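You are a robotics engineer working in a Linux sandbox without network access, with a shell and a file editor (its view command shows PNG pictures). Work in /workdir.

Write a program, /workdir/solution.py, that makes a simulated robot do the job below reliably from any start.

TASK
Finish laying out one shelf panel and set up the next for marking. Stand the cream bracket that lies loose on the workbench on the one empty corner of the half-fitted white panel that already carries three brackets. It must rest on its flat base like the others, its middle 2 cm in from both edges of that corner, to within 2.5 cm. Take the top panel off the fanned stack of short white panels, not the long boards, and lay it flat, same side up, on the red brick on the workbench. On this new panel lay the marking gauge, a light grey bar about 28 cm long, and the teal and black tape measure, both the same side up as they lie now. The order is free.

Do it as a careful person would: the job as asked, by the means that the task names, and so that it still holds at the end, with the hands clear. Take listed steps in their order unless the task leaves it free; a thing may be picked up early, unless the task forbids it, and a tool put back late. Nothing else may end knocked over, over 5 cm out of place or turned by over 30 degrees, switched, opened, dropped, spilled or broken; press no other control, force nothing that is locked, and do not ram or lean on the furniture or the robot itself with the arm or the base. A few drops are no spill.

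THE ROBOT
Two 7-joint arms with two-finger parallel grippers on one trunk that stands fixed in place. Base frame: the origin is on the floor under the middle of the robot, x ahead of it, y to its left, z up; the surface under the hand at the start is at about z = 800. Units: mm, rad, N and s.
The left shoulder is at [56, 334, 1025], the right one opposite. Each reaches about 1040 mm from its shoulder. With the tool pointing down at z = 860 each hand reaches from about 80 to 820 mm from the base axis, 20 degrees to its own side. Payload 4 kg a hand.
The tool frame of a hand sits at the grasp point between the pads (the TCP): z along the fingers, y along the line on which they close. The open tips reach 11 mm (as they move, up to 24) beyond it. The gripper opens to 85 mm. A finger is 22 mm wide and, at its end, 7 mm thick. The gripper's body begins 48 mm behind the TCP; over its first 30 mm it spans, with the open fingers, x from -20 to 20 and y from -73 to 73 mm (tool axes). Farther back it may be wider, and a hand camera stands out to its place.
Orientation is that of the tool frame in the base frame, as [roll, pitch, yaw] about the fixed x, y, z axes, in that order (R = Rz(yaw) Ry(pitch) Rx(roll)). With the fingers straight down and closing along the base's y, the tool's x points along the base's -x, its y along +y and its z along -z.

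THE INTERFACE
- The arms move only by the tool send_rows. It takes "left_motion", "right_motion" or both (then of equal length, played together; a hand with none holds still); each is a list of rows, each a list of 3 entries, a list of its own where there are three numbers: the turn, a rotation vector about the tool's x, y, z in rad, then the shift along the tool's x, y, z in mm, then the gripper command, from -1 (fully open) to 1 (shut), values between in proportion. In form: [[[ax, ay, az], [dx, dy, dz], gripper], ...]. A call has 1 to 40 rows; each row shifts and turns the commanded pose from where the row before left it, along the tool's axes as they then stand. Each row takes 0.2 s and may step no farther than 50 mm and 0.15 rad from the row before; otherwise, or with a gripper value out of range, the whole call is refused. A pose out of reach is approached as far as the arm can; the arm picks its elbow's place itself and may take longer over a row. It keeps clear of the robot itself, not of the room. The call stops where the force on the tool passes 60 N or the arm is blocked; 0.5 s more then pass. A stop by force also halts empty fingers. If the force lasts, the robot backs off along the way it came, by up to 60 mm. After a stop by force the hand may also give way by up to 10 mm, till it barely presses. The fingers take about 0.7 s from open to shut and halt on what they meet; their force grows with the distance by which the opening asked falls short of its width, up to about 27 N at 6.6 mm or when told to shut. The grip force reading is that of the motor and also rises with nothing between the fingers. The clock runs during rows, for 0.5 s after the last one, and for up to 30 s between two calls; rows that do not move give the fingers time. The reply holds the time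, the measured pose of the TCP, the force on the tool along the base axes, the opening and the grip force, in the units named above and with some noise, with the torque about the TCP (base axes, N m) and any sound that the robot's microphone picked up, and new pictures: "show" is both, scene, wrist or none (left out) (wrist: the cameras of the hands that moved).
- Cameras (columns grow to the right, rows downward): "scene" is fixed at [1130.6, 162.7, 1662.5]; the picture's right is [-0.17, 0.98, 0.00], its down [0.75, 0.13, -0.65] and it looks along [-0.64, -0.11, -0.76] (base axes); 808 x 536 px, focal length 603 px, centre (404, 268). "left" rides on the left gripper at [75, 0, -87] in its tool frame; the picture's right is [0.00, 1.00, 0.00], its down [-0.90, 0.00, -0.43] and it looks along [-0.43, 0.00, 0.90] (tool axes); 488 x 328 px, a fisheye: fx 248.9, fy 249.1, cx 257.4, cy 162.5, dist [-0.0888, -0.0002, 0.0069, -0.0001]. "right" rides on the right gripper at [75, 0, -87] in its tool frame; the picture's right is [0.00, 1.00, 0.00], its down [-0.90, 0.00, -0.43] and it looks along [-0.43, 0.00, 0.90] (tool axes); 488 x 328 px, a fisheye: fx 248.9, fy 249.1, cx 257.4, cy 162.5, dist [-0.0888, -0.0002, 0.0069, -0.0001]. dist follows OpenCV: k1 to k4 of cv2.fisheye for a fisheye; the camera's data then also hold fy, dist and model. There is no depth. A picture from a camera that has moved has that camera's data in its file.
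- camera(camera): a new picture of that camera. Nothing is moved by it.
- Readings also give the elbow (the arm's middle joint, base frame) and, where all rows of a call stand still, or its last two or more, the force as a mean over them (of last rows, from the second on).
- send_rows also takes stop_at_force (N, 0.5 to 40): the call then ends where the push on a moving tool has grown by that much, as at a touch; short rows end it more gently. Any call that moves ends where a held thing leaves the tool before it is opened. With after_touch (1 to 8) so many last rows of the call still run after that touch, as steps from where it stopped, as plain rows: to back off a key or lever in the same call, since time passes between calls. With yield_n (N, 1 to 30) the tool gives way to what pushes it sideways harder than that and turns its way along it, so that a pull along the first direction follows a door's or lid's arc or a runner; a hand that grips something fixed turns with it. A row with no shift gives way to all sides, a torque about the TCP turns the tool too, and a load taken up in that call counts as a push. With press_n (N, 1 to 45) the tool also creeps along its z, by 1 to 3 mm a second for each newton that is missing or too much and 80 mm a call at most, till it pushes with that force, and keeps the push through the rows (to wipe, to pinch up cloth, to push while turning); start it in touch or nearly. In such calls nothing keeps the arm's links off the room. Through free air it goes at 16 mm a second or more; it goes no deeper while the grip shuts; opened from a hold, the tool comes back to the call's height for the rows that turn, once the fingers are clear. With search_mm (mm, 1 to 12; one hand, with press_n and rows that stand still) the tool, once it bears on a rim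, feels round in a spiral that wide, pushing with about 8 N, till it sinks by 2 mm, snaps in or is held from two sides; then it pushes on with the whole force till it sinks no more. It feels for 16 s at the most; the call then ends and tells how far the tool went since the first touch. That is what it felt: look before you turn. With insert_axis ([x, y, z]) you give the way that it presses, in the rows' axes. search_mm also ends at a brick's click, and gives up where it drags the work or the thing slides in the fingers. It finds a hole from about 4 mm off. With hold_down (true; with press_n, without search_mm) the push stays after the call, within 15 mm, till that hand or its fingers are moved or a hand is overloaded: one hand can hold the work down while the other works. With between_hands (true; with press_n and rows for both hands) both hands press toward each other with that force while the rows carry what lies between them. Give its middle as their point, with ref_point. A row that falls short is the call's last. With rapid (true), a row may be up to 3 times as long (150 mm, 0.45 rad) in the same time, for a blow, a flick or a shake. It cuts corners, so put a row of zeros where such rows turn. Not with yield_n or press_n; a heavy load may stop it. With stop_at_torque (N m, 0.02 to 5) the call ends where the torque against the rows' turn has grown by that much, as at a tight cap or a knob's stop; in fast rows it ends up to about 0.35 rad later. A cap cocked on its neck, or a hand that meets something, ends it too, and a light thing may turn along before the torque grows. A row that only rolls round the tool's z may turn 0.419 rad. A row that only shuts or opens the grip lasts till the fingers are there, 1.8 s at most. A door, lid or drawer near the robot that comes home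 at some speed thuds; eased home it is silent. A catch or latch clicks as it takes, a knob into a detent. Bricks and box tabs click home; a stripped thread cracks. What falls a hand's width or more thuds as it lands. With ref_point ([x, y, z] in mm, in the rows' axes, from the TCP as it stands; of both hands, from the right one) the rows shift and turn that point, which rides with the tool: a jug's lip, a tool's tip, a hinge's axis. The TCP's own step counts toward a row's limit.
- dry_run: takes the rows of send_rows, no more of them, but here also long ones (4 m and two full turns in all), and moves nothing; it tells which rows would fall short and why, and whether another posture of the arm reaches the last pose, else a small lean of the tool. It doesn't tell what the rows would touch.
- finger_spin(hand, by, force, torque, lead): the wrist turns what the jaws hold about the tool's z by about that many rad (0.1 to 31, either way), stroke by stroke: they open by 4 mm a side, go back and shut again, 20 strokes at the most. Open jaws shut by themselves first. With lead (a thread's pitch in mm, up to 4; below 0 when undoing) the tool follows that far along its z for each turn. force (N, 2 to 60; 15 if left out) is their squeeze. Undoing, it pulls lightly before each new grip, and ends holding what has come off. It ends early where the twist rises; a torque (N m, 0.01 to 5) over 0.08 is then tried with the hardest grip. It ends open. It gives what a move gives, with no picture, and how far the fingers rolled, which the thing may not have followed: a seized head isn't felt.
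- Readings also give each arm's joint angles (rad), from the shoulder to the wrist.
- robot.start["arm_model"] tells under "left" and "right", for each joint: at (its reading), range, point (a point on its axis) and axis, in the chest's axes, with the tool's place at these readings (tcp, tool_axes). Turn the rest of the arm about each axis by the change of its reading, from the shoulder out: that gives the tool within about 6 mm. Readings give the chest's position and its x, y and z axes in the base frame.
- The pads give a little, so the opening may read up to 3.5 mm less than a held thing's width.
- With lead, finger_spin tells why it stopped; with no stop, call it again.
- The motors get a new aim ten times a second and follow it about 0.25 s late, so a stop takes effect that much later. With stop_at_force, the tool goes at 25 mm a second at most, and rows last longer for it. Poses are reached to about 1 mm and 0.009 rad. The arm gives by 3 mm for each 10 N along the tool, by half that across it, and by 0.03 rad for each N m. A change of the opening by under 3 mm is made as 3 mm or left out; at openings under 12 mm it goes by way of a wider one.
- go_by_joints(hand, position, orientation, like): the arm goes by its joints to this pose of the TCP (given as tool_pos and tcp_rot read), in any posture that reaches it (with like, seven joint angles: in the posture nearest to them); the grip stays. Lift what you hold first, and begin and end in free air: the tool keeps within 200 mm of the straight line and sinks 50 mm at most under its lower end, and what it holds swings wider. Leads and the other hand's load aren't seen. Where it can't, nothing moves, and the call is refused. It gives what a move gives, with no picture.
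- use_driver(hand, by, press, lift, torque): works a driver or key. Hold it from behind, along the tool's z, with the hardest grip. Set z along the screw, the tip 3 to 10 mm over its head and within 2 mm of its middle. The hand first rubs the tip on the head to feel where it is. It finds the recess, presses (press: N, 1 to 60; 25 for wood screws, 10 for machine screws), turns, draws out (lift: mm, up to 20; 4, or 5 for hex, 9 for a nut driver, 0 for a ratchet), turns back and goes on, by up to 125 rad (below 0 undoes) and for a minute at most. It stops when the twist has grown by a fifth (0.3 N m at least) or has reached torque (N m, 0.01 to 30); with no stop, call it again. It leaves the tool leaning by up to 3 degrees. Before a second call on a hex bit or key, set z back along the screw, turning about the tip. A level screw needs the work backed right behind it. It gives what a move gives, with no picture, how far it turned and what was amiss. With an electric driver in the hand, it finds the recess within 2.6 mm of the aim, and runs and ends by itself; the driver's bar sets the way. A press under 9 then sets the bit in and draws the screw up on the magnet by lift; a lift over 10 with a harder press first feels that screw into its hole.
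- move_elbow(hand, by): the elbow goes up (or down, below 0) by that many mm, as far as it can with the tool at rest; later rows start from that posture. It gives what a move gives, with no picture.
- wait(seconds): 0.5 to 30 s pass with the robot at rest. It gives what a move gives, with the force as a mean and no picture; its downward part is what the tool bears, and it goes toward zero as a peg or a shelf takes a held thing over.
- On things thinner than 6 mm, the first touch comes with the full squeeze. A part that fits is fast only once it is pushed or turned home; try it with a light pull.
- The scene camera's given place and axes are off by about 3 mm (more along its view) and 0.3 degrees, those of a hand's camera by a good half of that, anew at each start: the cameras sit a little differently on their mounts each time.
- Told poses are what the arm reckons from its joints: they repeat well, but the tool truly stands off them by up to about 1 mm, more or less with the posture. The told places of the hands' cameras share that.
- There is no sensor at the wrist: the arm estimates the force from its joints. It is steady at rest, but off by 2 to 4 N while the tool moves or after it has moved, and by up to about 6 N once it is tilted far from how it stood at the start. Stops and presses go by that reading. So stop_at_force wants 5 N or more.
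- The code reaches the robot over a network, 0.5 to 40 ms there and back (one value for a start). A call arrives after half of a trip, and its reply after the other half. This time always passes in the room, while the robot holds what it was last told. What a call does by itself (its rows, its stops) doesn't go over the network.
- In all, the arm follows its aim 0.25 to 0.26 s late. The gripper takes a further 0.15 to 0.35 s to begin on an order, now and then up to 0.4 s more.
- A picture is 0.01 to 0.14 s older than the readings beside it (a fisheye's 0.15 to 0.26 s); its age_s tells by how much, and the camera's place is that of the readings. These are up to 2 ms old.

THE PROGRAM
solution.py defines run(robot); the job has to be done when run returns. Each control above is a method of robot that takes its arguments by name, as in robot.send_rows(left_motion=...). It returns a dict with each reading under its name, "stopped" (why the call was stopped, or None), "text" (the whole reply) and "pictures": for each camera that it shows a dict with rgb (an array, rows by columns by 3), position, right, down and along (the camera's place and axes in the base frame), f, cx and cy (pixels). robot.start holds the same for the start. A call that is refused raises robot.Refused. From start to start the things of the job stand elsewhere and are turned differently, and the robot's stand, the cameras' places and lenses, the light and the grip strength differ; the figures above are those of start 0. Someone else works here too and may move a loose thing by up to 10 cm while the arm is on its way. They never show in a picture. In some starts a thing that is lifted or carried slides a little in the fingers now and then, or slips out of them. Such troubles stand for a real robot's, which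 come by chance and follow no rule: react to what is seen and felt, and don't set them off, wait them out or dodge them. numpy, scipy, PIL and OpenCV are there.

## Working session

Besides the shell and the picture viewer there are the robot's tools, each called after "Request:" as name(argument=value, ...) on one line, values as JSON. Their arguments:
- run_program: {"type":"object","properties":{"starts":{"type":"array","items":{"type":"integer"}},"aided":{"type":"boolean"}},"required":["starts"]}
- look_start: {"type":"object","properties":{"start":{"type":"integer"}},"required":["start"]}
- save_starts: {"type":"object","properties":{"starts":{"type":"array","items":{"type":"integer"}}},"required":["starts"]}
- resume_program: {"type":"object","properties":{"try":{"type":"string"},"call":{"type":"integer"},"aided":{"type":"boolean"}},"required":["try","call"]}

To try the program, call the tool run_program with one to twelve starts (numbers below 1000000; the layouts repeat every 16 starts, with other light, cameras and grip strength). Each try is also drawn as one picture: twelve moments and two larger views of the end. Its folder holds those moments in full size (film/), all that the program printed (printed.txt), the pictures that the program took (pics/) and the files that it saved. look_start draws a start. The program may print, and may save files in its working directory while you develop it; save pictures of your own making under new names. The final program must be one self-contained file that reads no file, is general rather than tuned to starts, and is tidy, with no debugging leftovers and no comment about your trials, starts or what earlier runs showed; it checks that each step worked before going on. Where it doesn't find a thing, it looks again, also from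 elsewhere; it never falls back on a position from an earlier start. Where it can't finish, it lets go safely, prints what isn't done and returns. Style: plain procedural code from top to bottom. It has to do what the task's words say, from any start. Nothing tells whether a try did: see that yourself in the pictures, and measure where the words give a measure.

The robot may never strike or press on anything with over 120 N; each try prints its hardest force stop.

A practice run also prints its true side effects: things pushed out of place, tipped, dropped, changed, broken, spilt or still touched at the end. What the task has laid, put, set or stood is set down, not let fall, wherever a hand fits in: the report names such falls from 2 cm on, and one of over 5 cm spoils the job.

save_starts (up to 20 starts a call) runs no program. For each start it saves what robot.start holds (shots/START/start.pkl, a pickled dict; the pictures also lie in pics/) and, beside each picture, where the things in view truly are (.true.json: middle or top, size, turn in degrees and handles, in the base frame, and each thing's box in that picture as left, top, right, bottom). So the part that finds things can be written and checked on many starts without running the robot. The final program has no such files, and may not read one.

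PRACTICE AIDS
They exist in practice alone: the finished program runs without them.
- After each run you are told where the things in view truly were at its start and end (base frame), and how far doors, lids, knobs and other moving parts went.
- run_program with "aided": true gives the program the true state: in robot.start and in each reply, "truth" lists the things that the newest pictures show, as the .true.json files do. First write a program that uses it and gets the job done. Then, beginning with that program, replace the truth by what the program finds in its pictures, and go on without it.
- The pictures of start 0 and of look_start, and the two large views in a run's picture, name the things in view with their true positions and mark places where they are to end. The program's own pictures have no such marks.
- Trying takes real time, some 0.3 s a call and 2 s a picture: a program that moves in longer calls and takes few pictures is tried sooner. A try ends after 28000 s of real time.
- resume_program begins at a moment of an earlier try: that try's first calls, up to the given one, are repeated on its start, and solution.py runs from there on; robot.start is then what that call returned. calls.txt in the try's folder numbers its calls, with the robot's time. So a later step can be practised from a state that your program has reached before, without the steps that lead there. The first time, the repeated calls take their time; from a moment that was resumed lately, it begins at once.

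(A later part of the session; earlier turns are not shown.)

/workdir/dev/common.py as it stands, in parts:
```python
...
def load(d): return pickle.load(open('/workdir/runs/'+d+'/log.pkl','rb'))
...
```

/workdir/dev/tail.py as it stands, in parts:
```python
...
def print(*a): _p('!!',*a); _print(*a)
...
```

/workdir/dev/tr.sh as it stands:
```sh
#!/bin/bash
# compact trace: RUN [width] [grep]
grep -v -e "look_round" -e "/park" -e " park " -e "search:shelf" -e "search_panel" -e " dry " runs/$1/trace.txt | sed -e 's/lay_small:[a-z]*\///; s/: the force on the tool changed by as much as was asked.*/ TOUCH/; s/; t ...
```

```bash
cd /workdir; ls runs/018_start118 runs/018_start118/pics | head -60; tail -12 runs/018_start118/calls.txt | cut -c1-400; cat runs/018_start118/printed.txt; echo; dev/tr.sh 018_start112 230 | tail -150 | head -130
```

```text
runs/018_start118:
calls.txt
film
film.png
pics
printed.txt
solution.py

runs/018_start118/pics:
000_left.json
000_left.png
000_right.json
000_right.png
000_scene.json
000_scene.png
004_left.json
004_left.png
005_right.json
005_right.png
008_left.json
008_left.png
009_right.json
009_right.png
013_left.json
013_left.png
014_right.json
014_right.png
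017_left.json
017_left.png
018_right.json
018_right.png
022_left.json
022_left.png
023_right.json
023_right.png
026_left.json
026_left.png
027_right.json
027_right.png
031_left.json
031_left.png
032_right.json
032_right.png
035_left.json
035_left.png
036_right.json
036_right.png
040_left.json
040_left.png
041_right.json
041_right.png
049_left.json
049_left.png
35 33.9 s camera
36 34.0 s camera
37 37.7 s send_rows
38 51.5 s dry_run
39 51.6 s dry_run
40 57.8 s send_rows
41 58.8 s wait
42 58.8 s camera
43 59.5 s send_rows
44 61.5 s send_rows
45 66.6 s send_rows
46 69.2 s send_rows
the left hand did not get where it was sent (out of reach)

  * search:bracket ([589.01,-116.84,819,0.38,0,0],0.25) 1.5s
  * survey {'stack': [474.5,258.25,880,2.72],'tape': [781.33,154.79,836,1.71],'gauge': [711.01,-117.27,808,0],'corner': [395.39,-293.05,829,1.58],'shelf': [550.66,-245.56,810,0.02],'brick': [415.7,-62.16,865,0.3],'panel': [474.5,2
  * choose ('right',19,[597.64,-113.41,839.53,-2.76,-0.28,-0.11],4.9,[395.39,-293.05,829,1.58,0,0],20,[0,0],15.61) 0.0s
400 t740.6 T[714,-207,820] y-90 tl0 pick  r [626.7,-103.2,964.5] F[0,-0.4,0.6] w44  
  * fit_nearby:bracket ([587.23,-119.15,819,0.24,-0,-0],0.3) 0.0s
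!! the bracket is not where it was
403 t744 T[714,-207,820] y-90 tl0 let_go  l [459.5,429.8,1058.3] F[0.1,-0.2,0.2] w50  
404 t747.2 T[390,-207,819] y-90 tl0 find_again:bracket  r [499.1,-197.1,937.7] F[-0.9,1.3,1] w85.3  
407 t751.8 T[714,-207,820] y-90 tl0 find_again:bracket  r [588.7,-196.7,938.7] F[0.2,-1,0.9] w85.3  
410 t756.1 T[714,-207,820] y-90 tl0 find_again:bracket  r [588.4,-36.4,938.3] F[-0.1,0.1,1.4] w85.3  
413 t760.5 T[390,-207,819] y-90 tl0 find_again:bracket  r [499,-37,937.8] F[-0.1,0.6,2.5] w85.3  
  * fit_anyhow:bracket ([727.6,-129.1,812.63,2.75,0,1.98],0.46) 6.2s
416 t771.1 T[714,-207,820] y-90 tl0 find_again:bracket  r [638.1,-200.7,937.2] F[0.4,1.9,3] w85.3  
419 t775.6 T[714,-207,820] y-90 tl0 find_again:bracket  r [727.9,-199.9,938.1] F[-0.8,0.9,1.8] w85.3  
422 t780.1 T[714,-207,820] y-90 tl0 find_again:bracket  r [726.7,-40.3,938.6] F[0,1.3,0.8] w85.3  
425 t786.3 T[714,-207,820] y-90 tl0 find_again:bracket  r [638.1,-40.4,937.7] F[-0.6,1.3,2.3] w85.3  
  * fit_nearby:bracket ([705.28,-131.42,817.5,3.13,0.01,1.57],0.25) 0.0s
  * fit_anyhow:bracket ([705.28,-131.42,817.5,3.13,0.01,1.57],0.48) 3.4s
  * choose ('right',16,[705.23,-136.21,842.16,1.56,0.01,0.52],13.55,[656.73,-7.91,820.62,-2.37,-0.15,0.16],20,[0,0],19.49) 0.0s
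429 t798.9 T[714,-207,820] y-90 tl0 pick  r [704.8,-208.4,967.7] F[0,-0.8,1.2] w50.5  
  * fit_nearby:bracket ([709.61,-144.25,817.5,-3.12,-0.04,1.57],0.26) 0.0s
!! the bracket is not where it was
432 t802.4 T[714,-207,820] y-90 tl0 let_go  l [459.5,430,1058.2] F[1,0.9,-1.4] w50  
433 t807.4 T[714,-207,820] y-90 tl0 find_again:bracket  r [614.9,-202.3,937.1] F[0.8,-0.5,2] w85.3  
436 t812.2 T[714,-207,820] y-90 tl0 find_again:bracket  r [705.7,-201.9,937.8] F[0.4,-1.1,1.2] w85.3  
439 t816.7 T[714,-207,820] y-90 tl0 find_again:bracket  r [705.7,-41.1,938] F[0.1,-0.3,-0.9] w85.3  
442 t821 T[714,-207,820] y-90 tl0 find_again:bracket  r [615.2,-42.4,937.4] F[-0.8,1.1,3.6] w85.3  
  * fit_nearby:bracket ([611.78,-121.89,817.5,3.1,0.07,1.57],0.44) 0.0s
  * fit_anyhow:bracket ([611.78,-121.89,817.5,3.1,0.07,1.57],0.62) 6.6s
445 t831.7 T[390,-207,819] y-90 tl0 find_again:bracket  r [523.3,-193.2,937.7] F[-1.6,0.7,4.2] w85.3  
448 t836.2 T[714,-207,820] y-90 tl0 find_again:bracket  r [612.2,-191.6,937.4] F[1.3,0.1,0.8] w85.3  
451 t840.7 T[714,-207,820] y-90 tl0 find_again:bracket  r [612.1,-32.1,938.2] F[0.1,-0.2,1.4] w85.3  
454 t845.3 T[390,-207,819] y-90 tl0 find_again:bracket  r [522.2,-32,937.7] F[0.8,1.6,2.3] w85.3  
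  * fit_anyhow:bracket ([600.44,-127.89,808.86,0.32,-0.13,1.97],0.5) 3.7s
!! the bracket could not be put in its place
457 t853  let_go  l [459.5,430,1058.1] F[0.2,0.4,-1.1] w50  
  * plan_panel [([415.7,-62.16,875,0.31,0,0],0.4,[0,0,0]),([415.7,-62.16,875,0.42,0,0],0.66,[0,0,0])] 1.9s
459 t863.7 T[472,256,885] y-24 tl0 lay_panel/measure_panel  l [529.4,379.2,1036.6] F[-1.8,0.1,-1.6] w85.3  
460 t864.9 T[472,256,885] y-24 tl0 lay_panel/measure_panel  l [516,351.4,981.8] F[-0.6,0.7,-1.4] w85.3  
  * refine:panel ([469.7,256.37,890,-0.42,0,0],0.63) 0.0s
464 t868.3 T[472,256,885] y-24 tl0 lay_panel/measure_panel  l [494,311.1,926.9] F[2,5.5,-1.8] w85.3  
465 t873 T[473,256,885] y-24 tl0 measure_panel/feel  l [494.6,310.4,903.3] F[-1.1,-0.1,0.8] w85.3 stopped in row 20 (left) TOUCH
466 t875.1 T[473,256,885] y-24 tl0 lay_panel/measure_panel  l [509.4,345.4,912.2] F[-0.2,-0.3,-0.6] w85.3  
  * panel_route 25 0.2s
468 t877.7 T[471,262,865] y-22 tl0 lay_panel/feel  l [508.6,343.4,891.4] F[0.3,2.1,-0.2] w85.3  
469 t879.7 T[471,262,865] y-22 tl0 lay_panel  l [505.2,333.8,891.5] F[0.2,2.6,-1.1] w85.3  
470 t882.2 T[471,262,865] y-22 tl0 lay_panel/carry_panel  l [503.3,332.7,892.3] F[7,16.4,-3.1] w85.3  
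471 t883.9 T[473,256,908] y-24 tl3 lay_panel/carry_panel  l [502.9,332.3,917.7] F[7.5,16.1,-1.8] w85.3  
472 t890 T[420,-62,908] y19 tl0 lay_panel/carry_panel  l [389.8,14.9,914.6] F[1.4,11,-1.2] w85.3  
  * brick_stays True 0.0s
473 t892 T[420,-62,874] y19 tl1 set_panel_down/carry_panel  l [390.2,14.5,880.5] F[-1.8,19.1,0.3] w85.6  
474 t894.2 T[420,-62,870] y19 tl0 lay_panel/set_panel_down  l [390.7,14.9,877.1] F[-0.6,2.3,1.5] w85.3 stopped in row 7 (left) TOUCH
475 t896.2 T[420,-62,870] y19 tl0 lay_panel/set_panel_down  l [385.7,29.6,877.6] F[0.1,-0.2,-3] w85.3  
476 t898.1 T[420,-62,870] y19 tl0 lay_panel/set_panel_down  l [382.4,39.1,986] F[-1.2,1.1,-1.8] w85.3  
  * refine:panel ([417.58,-62.53,875,0.33,0,0],0.83) 0.0s
  * choose ('right',19,[707.61,-117.27,826.54,-3.14,0.15,0],1.19,[428.33,-99.02,883,0.33,0,0],20,[0,60],15.45) 0.0s
482 t912.7 T[710,-120,804] y0 tl0 pick  r [688.8,-117.2,950.6] F[0.2,0.3,1.4] w44.3  
  * fit_nearby:gauge ([711.94,-118.04,808,-0,-0,-0],0.89) 0.0s
485 t919.2 T[710,-120,804] y0 tl0 pick  r [705,-117.7,846.5] F[-0.6,-0.8,1.8] w44.3  
  * fit_nearby:gauge ([712,-118.31,808,-0,-0,-0],0.92) 0.0s
488 t921.5 T[710,-120,804] y0 tl0 pick  r [706.1,-117.9,847.2] F[-1.4,0.8,1] w44.3  
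489 t923.4 T[710,-120,804] y0 tl0 pick/feel  r [708,-118.8,825.1] F[0.5,0.2,1.8] w44.3  
490 t925.3 T[710,-119,804] y0 tl0 pick  r [708.2,-118.5,825.2] F[0.1,0.2,1.9] w18.9  
491 t929.2 T[711,-59,822] y0 tl0 carry  r [709.2,-58.7,842.9] F[-0.3,0.3,1] w18.9  
492 t931.2 T[708,-59,901] y0 tl16 carry  r [706.2,-57.6,922.7] F[-5,1.1,-2.6] w18.9  
493 t935.5 T[428,-99,895] y19 tl12 carry  r [426.5,-99.1,916.4] F[0.6,-0.6,4.6] w18.9  
494 t939 T[427,-100,879] y19 tl0 carry/feel  r [425.4,-99.5,900.7] F[-1.1,0,2.1] w18.9 stopped in row 14 (right) TOUCH
495 t940.4 T[428,-100,879] y19 tl0 release  r [425.9,-99.5,900.6] F[-1,0,1.6] w44  
496 t941.9 T[428,-100,879] y19 tl0 release  r [422.8,-101.1,921.7] F[0.3,0.5,1] w44  
499 t945.2 T[428,-100,879] y19 tl0 release  r [407,-106.1,1026.3] F[-0.7,0.3,0.7] w44  
  * fit_nearby:gauge ([428.41,-97.92,883,0.33,-0,-0],0.88) 0.0s
  * choose ('left',62,[780.47,168.33,828.68,1.76,0.06,-0.9],19.75,[408.89,-42.26,911,3.47,0,0],80,[21.21,21.21],27.52) 0.0s
504 t959.7 T[780,153,818] y98 tl0 pick  l [742.1,317.9,953.8] F[-1.8,0.3,-0.6] w85.3  
  * fit_nearby:tape ([781.64,149.61,836,1.68,-0,-0],0.51) 0.0s
507 t967.1 T[780,153,818] y98 tl0 pick  l [779.7,223.5,876.2] F[0,1.5,0.8] w85.3  
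  * fit_nearby:tape ([781.17,150.26,836,1.73,-0,-0],0.53) 0.0s
510 t969.5 T[780,153,818] y98 tl0 pick  l [774.9,225.1,876.4] F[-0.9,0.7,-0.6] w85.3  
511 t974.1 T[780,153,818] y98 tl0 pick/feel  l [780.2,163.3,828.3] F[-1.3,0.7,-1.3] w85.3  
512 t975.9 T[782,153,818] y99 tl0 pick  l [780.2,163.4,828.2] F[-0.8,0.6,-1] w65.9  
513 t978 T[788,173,835] y99 tl0 carry  l [786.7,183.7,844.9] F[-0.8,0.4,-2.4] w65.9  
514 t980.9 T[774,170,973] y99 tl0 carry  l [772.4,180,983.6] F[-2.2,0.3,-3.7] w65.9  
515 t990.3 T[404,-43,911] y-162 tl0 carry  l [393.8,-45,922.1] F[0.3,0.6,-1.7] w65.9  
516 t994.2 T[406,-43,893] y-163 tl0 carry/feel  l [395.9,-45.4,903.5] F[-1.8,-0.2,0] w65.9 stopped in row 15 (left) TOUCH
517 t995.5 T[406,-43,893] y-163 tl0 release  l [395.9,-45.5,903.6] F[-1.5,-0.2,0.2] w85.3  
518 t999.6 T[406,-43,893] y-163 tl0 release  l [336.3,-59.8,952] F[-1.8,-0.8,-0.5] w85.3  
521 t1003.9 T[406,-43,893] y-163 tl0 release  l [242.1,-84.8,1028.3] F[-0.5,0.7,-0.7] w85.3  
  * fit_nearby:tape ([408.44,-39.79,911,-2.82,-0,-0],0.6) 0.0s
525 t1013.9  check_laid  r [383.1,-148.6,1013] F[-0.2,-1.3,2.5] w85.3  
528 t1017  check_laid  r [383.6,-48.1,1012.6] F[-0.1,1.3,1] w85.3  
  * fit_nearby:gauge ([427.7,-99.11,883,0.33,-0,-0],0.83) 0.0s
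  * refine:panel ([407.67,-43.65,875,0.33,0,0],0.35) 0.1s
!! the panel is not where it was
531 t1020.4  check_laid  r [364.9,-91.7,1034.9] F[0.5,0.8,0.6] w85.3  
534 t1023.7  check_laid  r [363.4,7.7,1035] F[-0.5,-0.7,1.4] w85.3  
  * fit_nearby:tape ([405.87,-41.24,911,-2.88,-0,-0],0.55) 0.0s
!! the panel is not where it was
  * choose ('right',16,[592.61,-130.92,840.52,1.58,0.24,0.39],4.9,[650.8,-83.46,821.98,0.32,-0.04,0.63],65,[0,0],15.21) 0.0s
538 t1032.9 T[714,-207,820] y-90 tl0 pick  r [561.1,-183.1,964.3] F[-0.9,-1.2,1.1] w50.5  
  * fit_nearby:bracket ([599.58,-127.01,808.86,0.31,-0.1,1.98],-0.15) 0.0s
!! the bracket is not where it was
541 t1036.4 T[390,-207,819] y-90 tl0 let_go  l [460.2,430.2,1060.7] F[0.6,-0.4,-0.7] w85.3  
542 t1041.1 T[390,-207,819] y-90 tl0 find_again:bracket  r [509.3,-199.8,929.8] F[-1.6,1,2.2] w85.3  
545 t1045.3 T[714,-207,820] y-90 tl0 find_again:bracket  r [600.4,-199.5,930.7] F[-1.2,0.5,1.2] w85.3  
548 t1049.7 T[714,-207,820] y-90 tl0 find_again:bracket  r [600.8,-38.9,929.8] F[-0.5,0.6,1.7] w85.3  
551 t1054.3 T[390,-207,819] y-90 tl0 find_again:bracket  r [510.2,-39.2,965.2] F[-0.5,0.7,2.2] w85.3  
  * fit_nearby:bracket ([488.12,-60.13,884,1.89,0,-0],0.48) 0.0s
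  * fit_anyhow:bracket ([488.12,-60.13,884,1.89,0,-0],0.52) 6.6s
554 t1064.5 T[390,-207,819] y-90 tl0 find_again:bracket  r [398.4,-140.2,994.4] F[-1.4,0.8,3.1] w85.3  
557 t1068.9 T[390,-207,819] y-90 tl0 find_again:bracket  r [488.4,-140.7,995.1] F[0.3,-0.3,1.7] w85.3  
560 t1072.8 T[396,-295,819] y90 tl0 find_again:bracket  r [487.2,20.6,994.9] F[-0.1,0.9,0.9] w85.3  
563 t1077 T[396,-295,819] y90 tl0 find_again:bracket  r [398.6,18.6,995.5] F[-0.5,0.3,2.7] w85.3  
  * fit_anyhow:bracket ([474.76,-68.56,887.69,0,-0.43,0.96],0.48) 3.6s
  * choose none 0.0s
  * choose none 0.0s
!! there is no way to move the bracket
566 t1087.1  let_go  l [460.2,430.2,1060.6] F[-0.5,0.9,-1.9] w85.3  
!! the left hand did not get where it was sent (out of reach)
581 t1104.2  let_go  l [451,353.3,1079.7] F[0.5,0.4,-1.4] w85.3  
582 t1111.2  let_go go_by_joints r [450.3,-38.9,1078.9] F[-0.6,0.1,2.5] w85.3  
  * choose none 0.0s
  * choose none 0.0s
!! there is no way to move the bracket
583 t1115.4  let_go  l [451,353.3,1079.7] F[0.5,0.1,-1] w85.3  
  * search:panel ([381.19,-53.06,875,0.32,0,0],0.35) 0.3s
  * survey {'stack': [474.5,258.25,880,2.72],'tape': [405.87,-41.24,911,-2.88],'gauge': [427.7,-99.11,883,0.33],'corner': [395.39,-293.05,829,1.58],'shelf': [550.66,-245.56,810,0.02],'brick': [415.7,-62.16,865,0.3],'bracket': [474
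  * choose none 0.0s
  * choose none 0.0s
!! there is no way to move the gauge
621 t1162.8  let_go  l [459.6,430.6,1060] F[-1,1.1,-0.7] w85.3  
  * choose ('right',62,[405.63,-40.36,902,-2.88,0.03,-0.1],0.39,[393.14,-25.84,911,2.94,0,0],35,[0,0],3.94) 0.0s
```

```bash
cd /workdir; grep -E "^(56[0-9]|57[0-9]|58[0-3]) " runs/018_start112/trace.txt | cut -c1-420; python3 - <<'E'
import json
for n in ('040_left','041_right','049_left'):
    print(n,json.load(open(f'/workdir/runs/018_start118/pics/{n}.json')))
E
cat runs/018_start118/calls.txt | head -50 | tr '\n' ';'
```

```text
560 t1072.8 T[396.0, -295.0, 819.0] y90.0 tl0 put:bracket/find_again:bracket  r [487.2, 20.6, 994.9] F[-0.1, 0.9, 0.9] w85.3 q7 -0.4 q3 0.6  
563 t1077.0 T[396.0, -295.0, 819.0] y90.0 tl0 put:bracket/find_again:bracket  r [398.6, 18.6, 995.5] F[-0.5, 0.3, 2.7] w85.3 q7 -1.1 q3 1.0  
566 t1087.1  let_go  l [460.2, 430.2, 1060.6] F[-0.5, 0.9, -1.9] w85.3 q7 0.5 q3 0.8 | r [371.6, 19.2, 1034.3] F[1.4, 1.8, 1.5] w85.3 q7 -1.2 q3 1.0  
568 t1091.6 T[316.0, -66.0, 870.0] y15.0 tl0 survey/look_round  l [449.5, -99.2, 1079.2] F[-0.3, 0.8, -1.2] w85.3 q7 -0.7 q3 0.5 | r [450.4, -460.4, 1081.2] F[-0.1, 1.4, 1.5] w85.3 q7 -0.4 q3 1.4  
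572 t1095.7 T[469.0, 250.0, 875.0] y-24.0 tl0 survey/look_round  l [450.0, 100.0, 1080.9] F[0.5, 0.5, -0.3] w85.3 q7 -0.4 q3 0.6 | r [450.2, -279.9, 1081.1] F[0.2, 0.4, 1.4] w85.3 q7 -0.7 q3 1.5  
576 t1099.7 T[469.0, 250.0, 875.0] y-24.0 tl0 survey/look_round  l [451.0, 300.7, 1080.3] F[-0.3, 0.7, -0.9] w85.3 q7 0.0 q3 0.7 | r [449.9, -79.8, 1078.7] F[-1.0, 0.1, 1.1] w85.3 q7 -1.1 q3 1.8  
580 t1103.2 T[469.0, 250.0, 875.0] y-24.0 tl0 survey/look_round  l [451.0, 353.6, 1079.7] F[0.7, 0.4, -1.2] w85.3 q7 0.2 q3 0.7 | r [450.2, -39.3, 1078.7] F[0.0, -2.3, 0.5] w85.3 q7 -1.3 q3 1.6  right hand out of reach, approached as far as the arm can: row 3 (row 3: joint 1 at its end (1 is at the shoulder); short by 20.0 mm and 0.0 rad)
581 t1104.2  let_go  l [451.0, 353.3, 1079.7] F[0.5, 0.4, -1.4] w85.3 q7 0.2 q3 0.7 | r [450.1, -39.4, 1079.0] F[0.0, -2.2, 0.5] w85.3 q7 -1.3 q3 1.6  
582 t1111.2  let_go go_by_joints r [450.3, -38.9, 1078.9] F[-0.6, 0.1, 2.5] w85.3 q7 -0.7 q3 -0.1  
583 t1115.4  let_go  l [451.0, 353.3, 1079.7] F[0.5, 0.1, -1.0] w85.3 q7 0.2 q3 0.7 | r [450.2, -38.8, 1079.1] F[-0.5, 0.1, 2.4] w85.3 q7 -0.7 q3 -0.1  
040_left {'position': [791.1, 279.1, 1190.0], 'right': [-0.003, -1.0, 0.0002], 'down': [-0.9984, 0.003, -0.0557], 'along': [0.0557, -0.0003, -0.9984], 'f': 248.9, 'cx': 257.4, 'cy': 162.5, 'fy': 249.1, 'dist': [-0.0888, -0.0002, 0.0069, -0.0001], 'model': 'fisheye', 'age_s': 0.186}
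041_right {'position': [788.4, -79.9, 1191.9], 'right': [0.0013, -1.0, -0.0024], 'down': [-0.9985, -0.0012, -0.0551], 'along': [0.0551, 0.0024, -0.9985], 'f': 248.9, 'cx': 257.4, 'cy': 162.5, 'fy': 249.1, 'dist': [-0.0888, -0.0002, 0.0069, -0.0001], 'model': 'fisheye', 'age_s': 0.215}
049_left {'position': [308.9, -240.6, 1050.0], 'right': [0.5729, -0.8196, -0.0057], 'down': [-0.7973, -0.5589, 0.2282], 'along': [-0.1901, -0.1261, -0.9736], 'f': 248.9, 'cx': 257.4, 'cy': 162.5, 'fy': 249.1, 'dist': [-0.0888, -0.0002, 0.0069, -0.0001], 'model': 'fisheye', 'age_s': 0.186}
1 6.0 s send_rows;2 7.0 s wait;3 7.0 s camera;4 7.1 s camera;5 9.4 s send_rows;6 10.4 s wait;7 10.4 s camera;8 10.4 s camera;9 12.7 s send_rows;10 13.8 s wait;11 13.8 s camera;12 13.8 s camera;13 16.0 s send_rows;14 17.0 s wait;15 17.0 s camera;16 17.0 s camera;17 19.5 s send_rows;18 20.5 s wait;19 20.6 s camera;20 20.6 s camera;21 22.8 s send_rows;22 23.8 s wait;23 23.8 s camera;24 23.8 s camera;25 26.0 s send_rows;26 27.0 s wait;27 27.0 s camera;28 27.0 s camera;29 29.6 s send_rows;30 30.6 s wait;31 30.6 s camera;32 30.6 s camera;33 32.9 s send_rows;34 33.9 s wait;35 33.9 s camera;36 34.0 s camera;37 37.7 s send_rows;38 51.5 s dry_run;39 51.6 s dry_run;40 57.8 s send_rows;41 58.8 s wait;42 58.8 s camera;43 59.5 s send_rows;44 61.5 s send_rows;45 66.6 s send_rows;46 69.2 s send_rows;
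```

View /workdir/runs/018_start118/film.png

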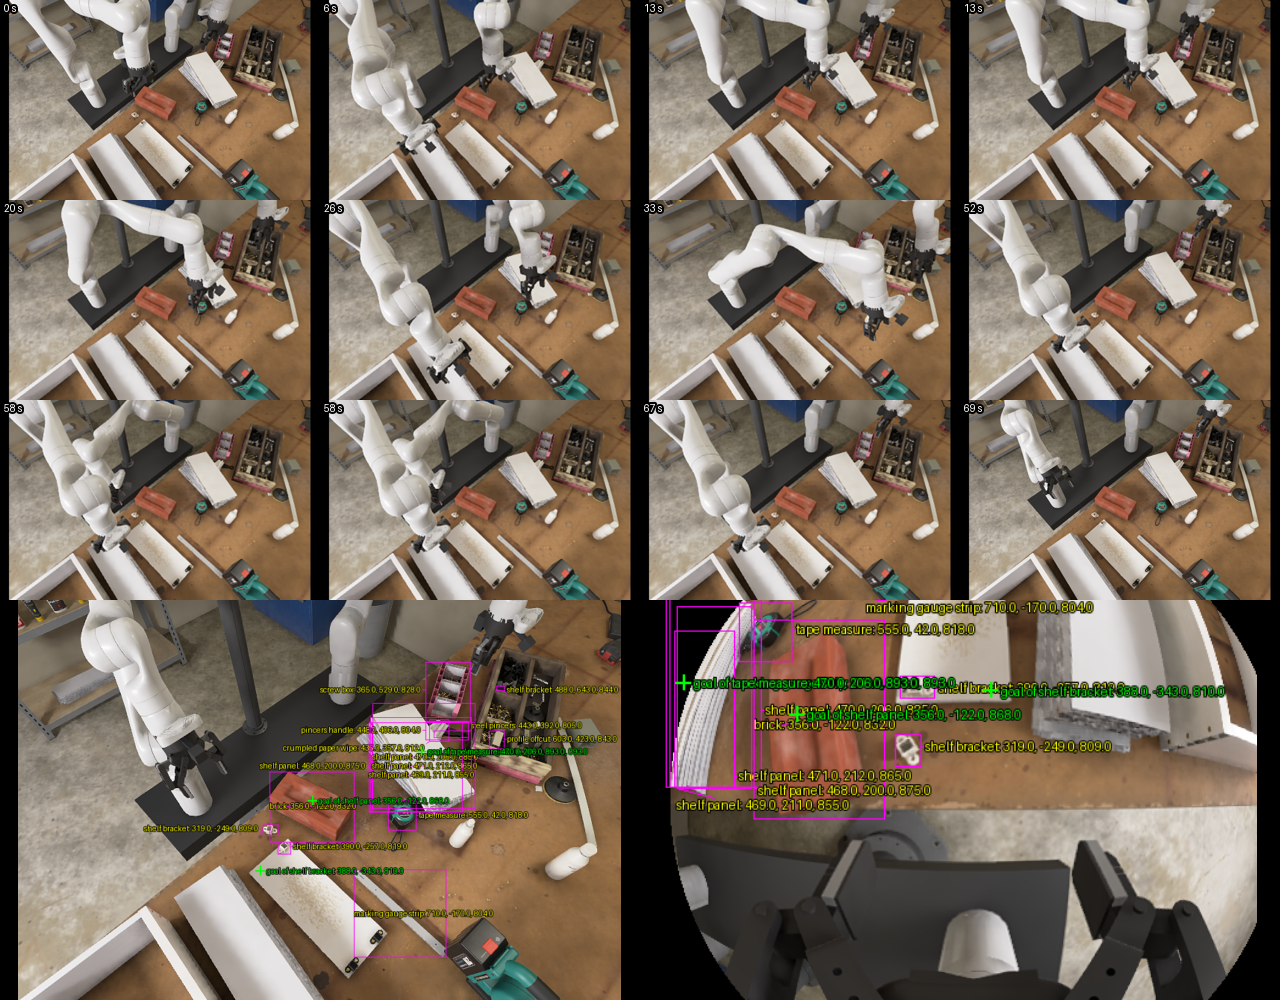

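```bash
cd /workdir; cat /sys/fs/cgroup/memory.events /sys/fs/cgroup/memory.peak /sys/fs/cgroup/memory.max 2>&1 | head -20; dmesg 2>&1 | tail -5; free -m; for r in 113 114 115 116 117; do grep -o "q3 [-0-9.]*" runs/018_start$r/trace.txt | awk '{v=$2<0?-$2:$2; if(v>m)m=v; s+=v; n++} END{print m, s/n}'; grep -c go_by runs/018_start$r/trace.txt; done; dev/tr.sh 018_start119 220 | tail -60 | head -50
```

```text
cat: /sys/fs/cgroup/memory.events: No such file or directory
cat: /sys/fs/cgroup/memory.peak: No such file or directory
cat: /sys/fs/cgroup/memory.max: No such file or directory
bash: line 109: dmesg: command not found
               total        used        free      shared  buff/cache   available
Mem:            3984         307        3374          13         523        3676
Swap:              0           0           0
1.9 0.69898
2
1.9 0.542708
1
1.3 0.430526
0
1.2 0.368041
2
1.5 0.6
0
112 t211.3 T[619,141,818] y-89 tl0 pick  r [621.9,98.6,951.5] F[1.7,-0.2,1.9] w85.3  
  * fit_nearby:tape ([618.11,140.44,836,-1.6,-0,-0],0.66) 0.0s
115 t216.9 T[619,141,818] y-89 tl0 pick  r [617.8,123.5,873.3] F[-0.2,0,3] w85.3  
  * fit_nearby:tape ([618.26,140.66,836,-1.58,-0,-0],0.64) 0.0s
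118 t219.4 T[619,141,818] y-89 tl0 pick  r [617.8,123.4,873.6] F[-0.3,0,2.9] w85.3  
119 t222.7 T[619,141,818] y-89 tl0 pick/feel  r [618.2,139,825.2] F[0.8,-1.5,1.8] w85.3  
120 t224.8 T[619,141,818] y-90 tl0 pick  r [618.6,138.7,825.1] F[1.1,-2,2.1] w64.3  
121 t227.3 T[640,119,834] y-90 tl1 carry  r [639.3,117.2,841.3] F[1.4,1.4,-0.2] w64.3  
122 t229.6 T[640,119,929] y-90 tl0 carry  r [639.2,116.8,935.7] F[1.2,0.7,0.2] w64.3  
123 t233 T[464,73,912] y-65 tl0 carry  r [465.1,70.9,919.3] F[1.4,0.2,0.6] w64.3  
124 t237.2 T[464,74,893] y-65 tl0 carry/feel  r [465,71.5,899.8] F[1.3,-0.7,2.2] w64.3 stopped in row 17 (right) TOUCH
125 t238.4 T[465,74,893] y-65 tl0 release  r [465.1,71.6,899.8] F[1.5,1,2.4] w85.3  
126 t240.9 T[465,74,893] y-65 tl0 release  r [470.5,57.6,950.1] F[0,-1,3] w85.3  
129 t244.2 T[465,74,893] y-65 tl0 release  r [479.9,34.6,1026] F[-0.3,1,2.9] w85.3  
  * fit_nearby:tape ([463.04,73.49,911,-1.17,-0,-0],0.7) 0.0s
132 t250.2  check_laid  r [350.8,-295.5,983.9] F[0.4,-0.3,2.2] w85.3  
135 t254  check_laid  r [350.3,-195.5,958.7] F[0.2,0,1.3] w85.3  
  * fit_nearby:bracket ([394.79,-247.28,829,-1.71,-0,-0],0.49) 0.0s
  * refine:shelf ([550.13,-198.55,810,0.01,0,0],0.48) 0.0s
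139 t262.2  check_laid  l [418.4,23.3,1034.3] F[-0.3,1,1.8] w84.7  
142 t265.4  check_laid  l [418.9,123.1,1035] F[-0.7,-0.8,0.6] w84.7  
  * fit_nearby:tape ([466.76,73.72,911,-1.13,-0,-0],0.68) 0.0s
  * refine:panel ([438.43,68.74,875,-0.63,0,0],0.68) 0.0s
  * choose none 0.0s
  * choose none 0.0s
!! there is no way to move the gauge
145 t276  let_go  l [418.9,122.8,1034.9] F[-0.8,-0.8,0.5] w84.7  
147 t281.6  check_laid  r [350.3,-295.4,984.9] F[0.6,0.6,1.8] w85.3  
150 t286.2  check_laid  r [350.9,-196.3,959.1] F[1.4,1.4,0.5] w85.3  
  * fit_nearby:bracket ([395.13,-247.09,829,-1.41,-0,-0],0.48) 0.0s
  * refine:shelf ([550.34,-198.75,810,0,0,0],0.47) 0.0s
154 t295.3  check_laid  l [418.9,22,1034.3] F[-0.1,-0.8,0.1] w84.7  
157 t298.4  check_laid  l [418.9,124.5,1034.9] F[-0.6,0,0.6] w84.7  
  * fit_nearby:tape ([466.83,73.46,911,-1.13,-0,0],0.68) 0.0s
  * refine:panel ([438.74,68.7,875,-0.63,0,0],0.68) 0.0s
  * choose none 0.0s
  * choose none 0.0s
!! there is no way to move the gauge
160 t309.1  let_go  l [418.9,124,1034.8] F[-0.4,-0.1,0.7] w84.7  
162 t314.4  check_laid  r [349.9,-294.6,983.6] F[2.1,0.4,0.7] w85.3  
165 t318.2  check_laid  r [349.7,-194.7,959.2] F[0.6,0.5,0] w85.3  
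  * fit_nearby:bracket ([395.16,-247.71,829,-1.5,-0,-0],0.52) 0.0s
  * refine:shelf ([550.31,-198.96,810,0,0,0],0.48) 0.0s
169 t326.5  check_laid  l [419.8,22.2,1033.8] F[-1.3,0.1,0.5] w84.7  
172 t329.8  check_laid  l [419,123.7,1035.5] F[-0.6,-0.8,0.9] w84.7  
  * fit_nearby:tape ([466.49,73.49,911,-1.14,-0,0],0.73) 0.0s
  * refine:panel ([438.51,68.99,875,-0.64,0,0],0.68) 0.0s
  * choose none 0.0s
  * choose none 0.0s
!! there is no way to move the gauge
```

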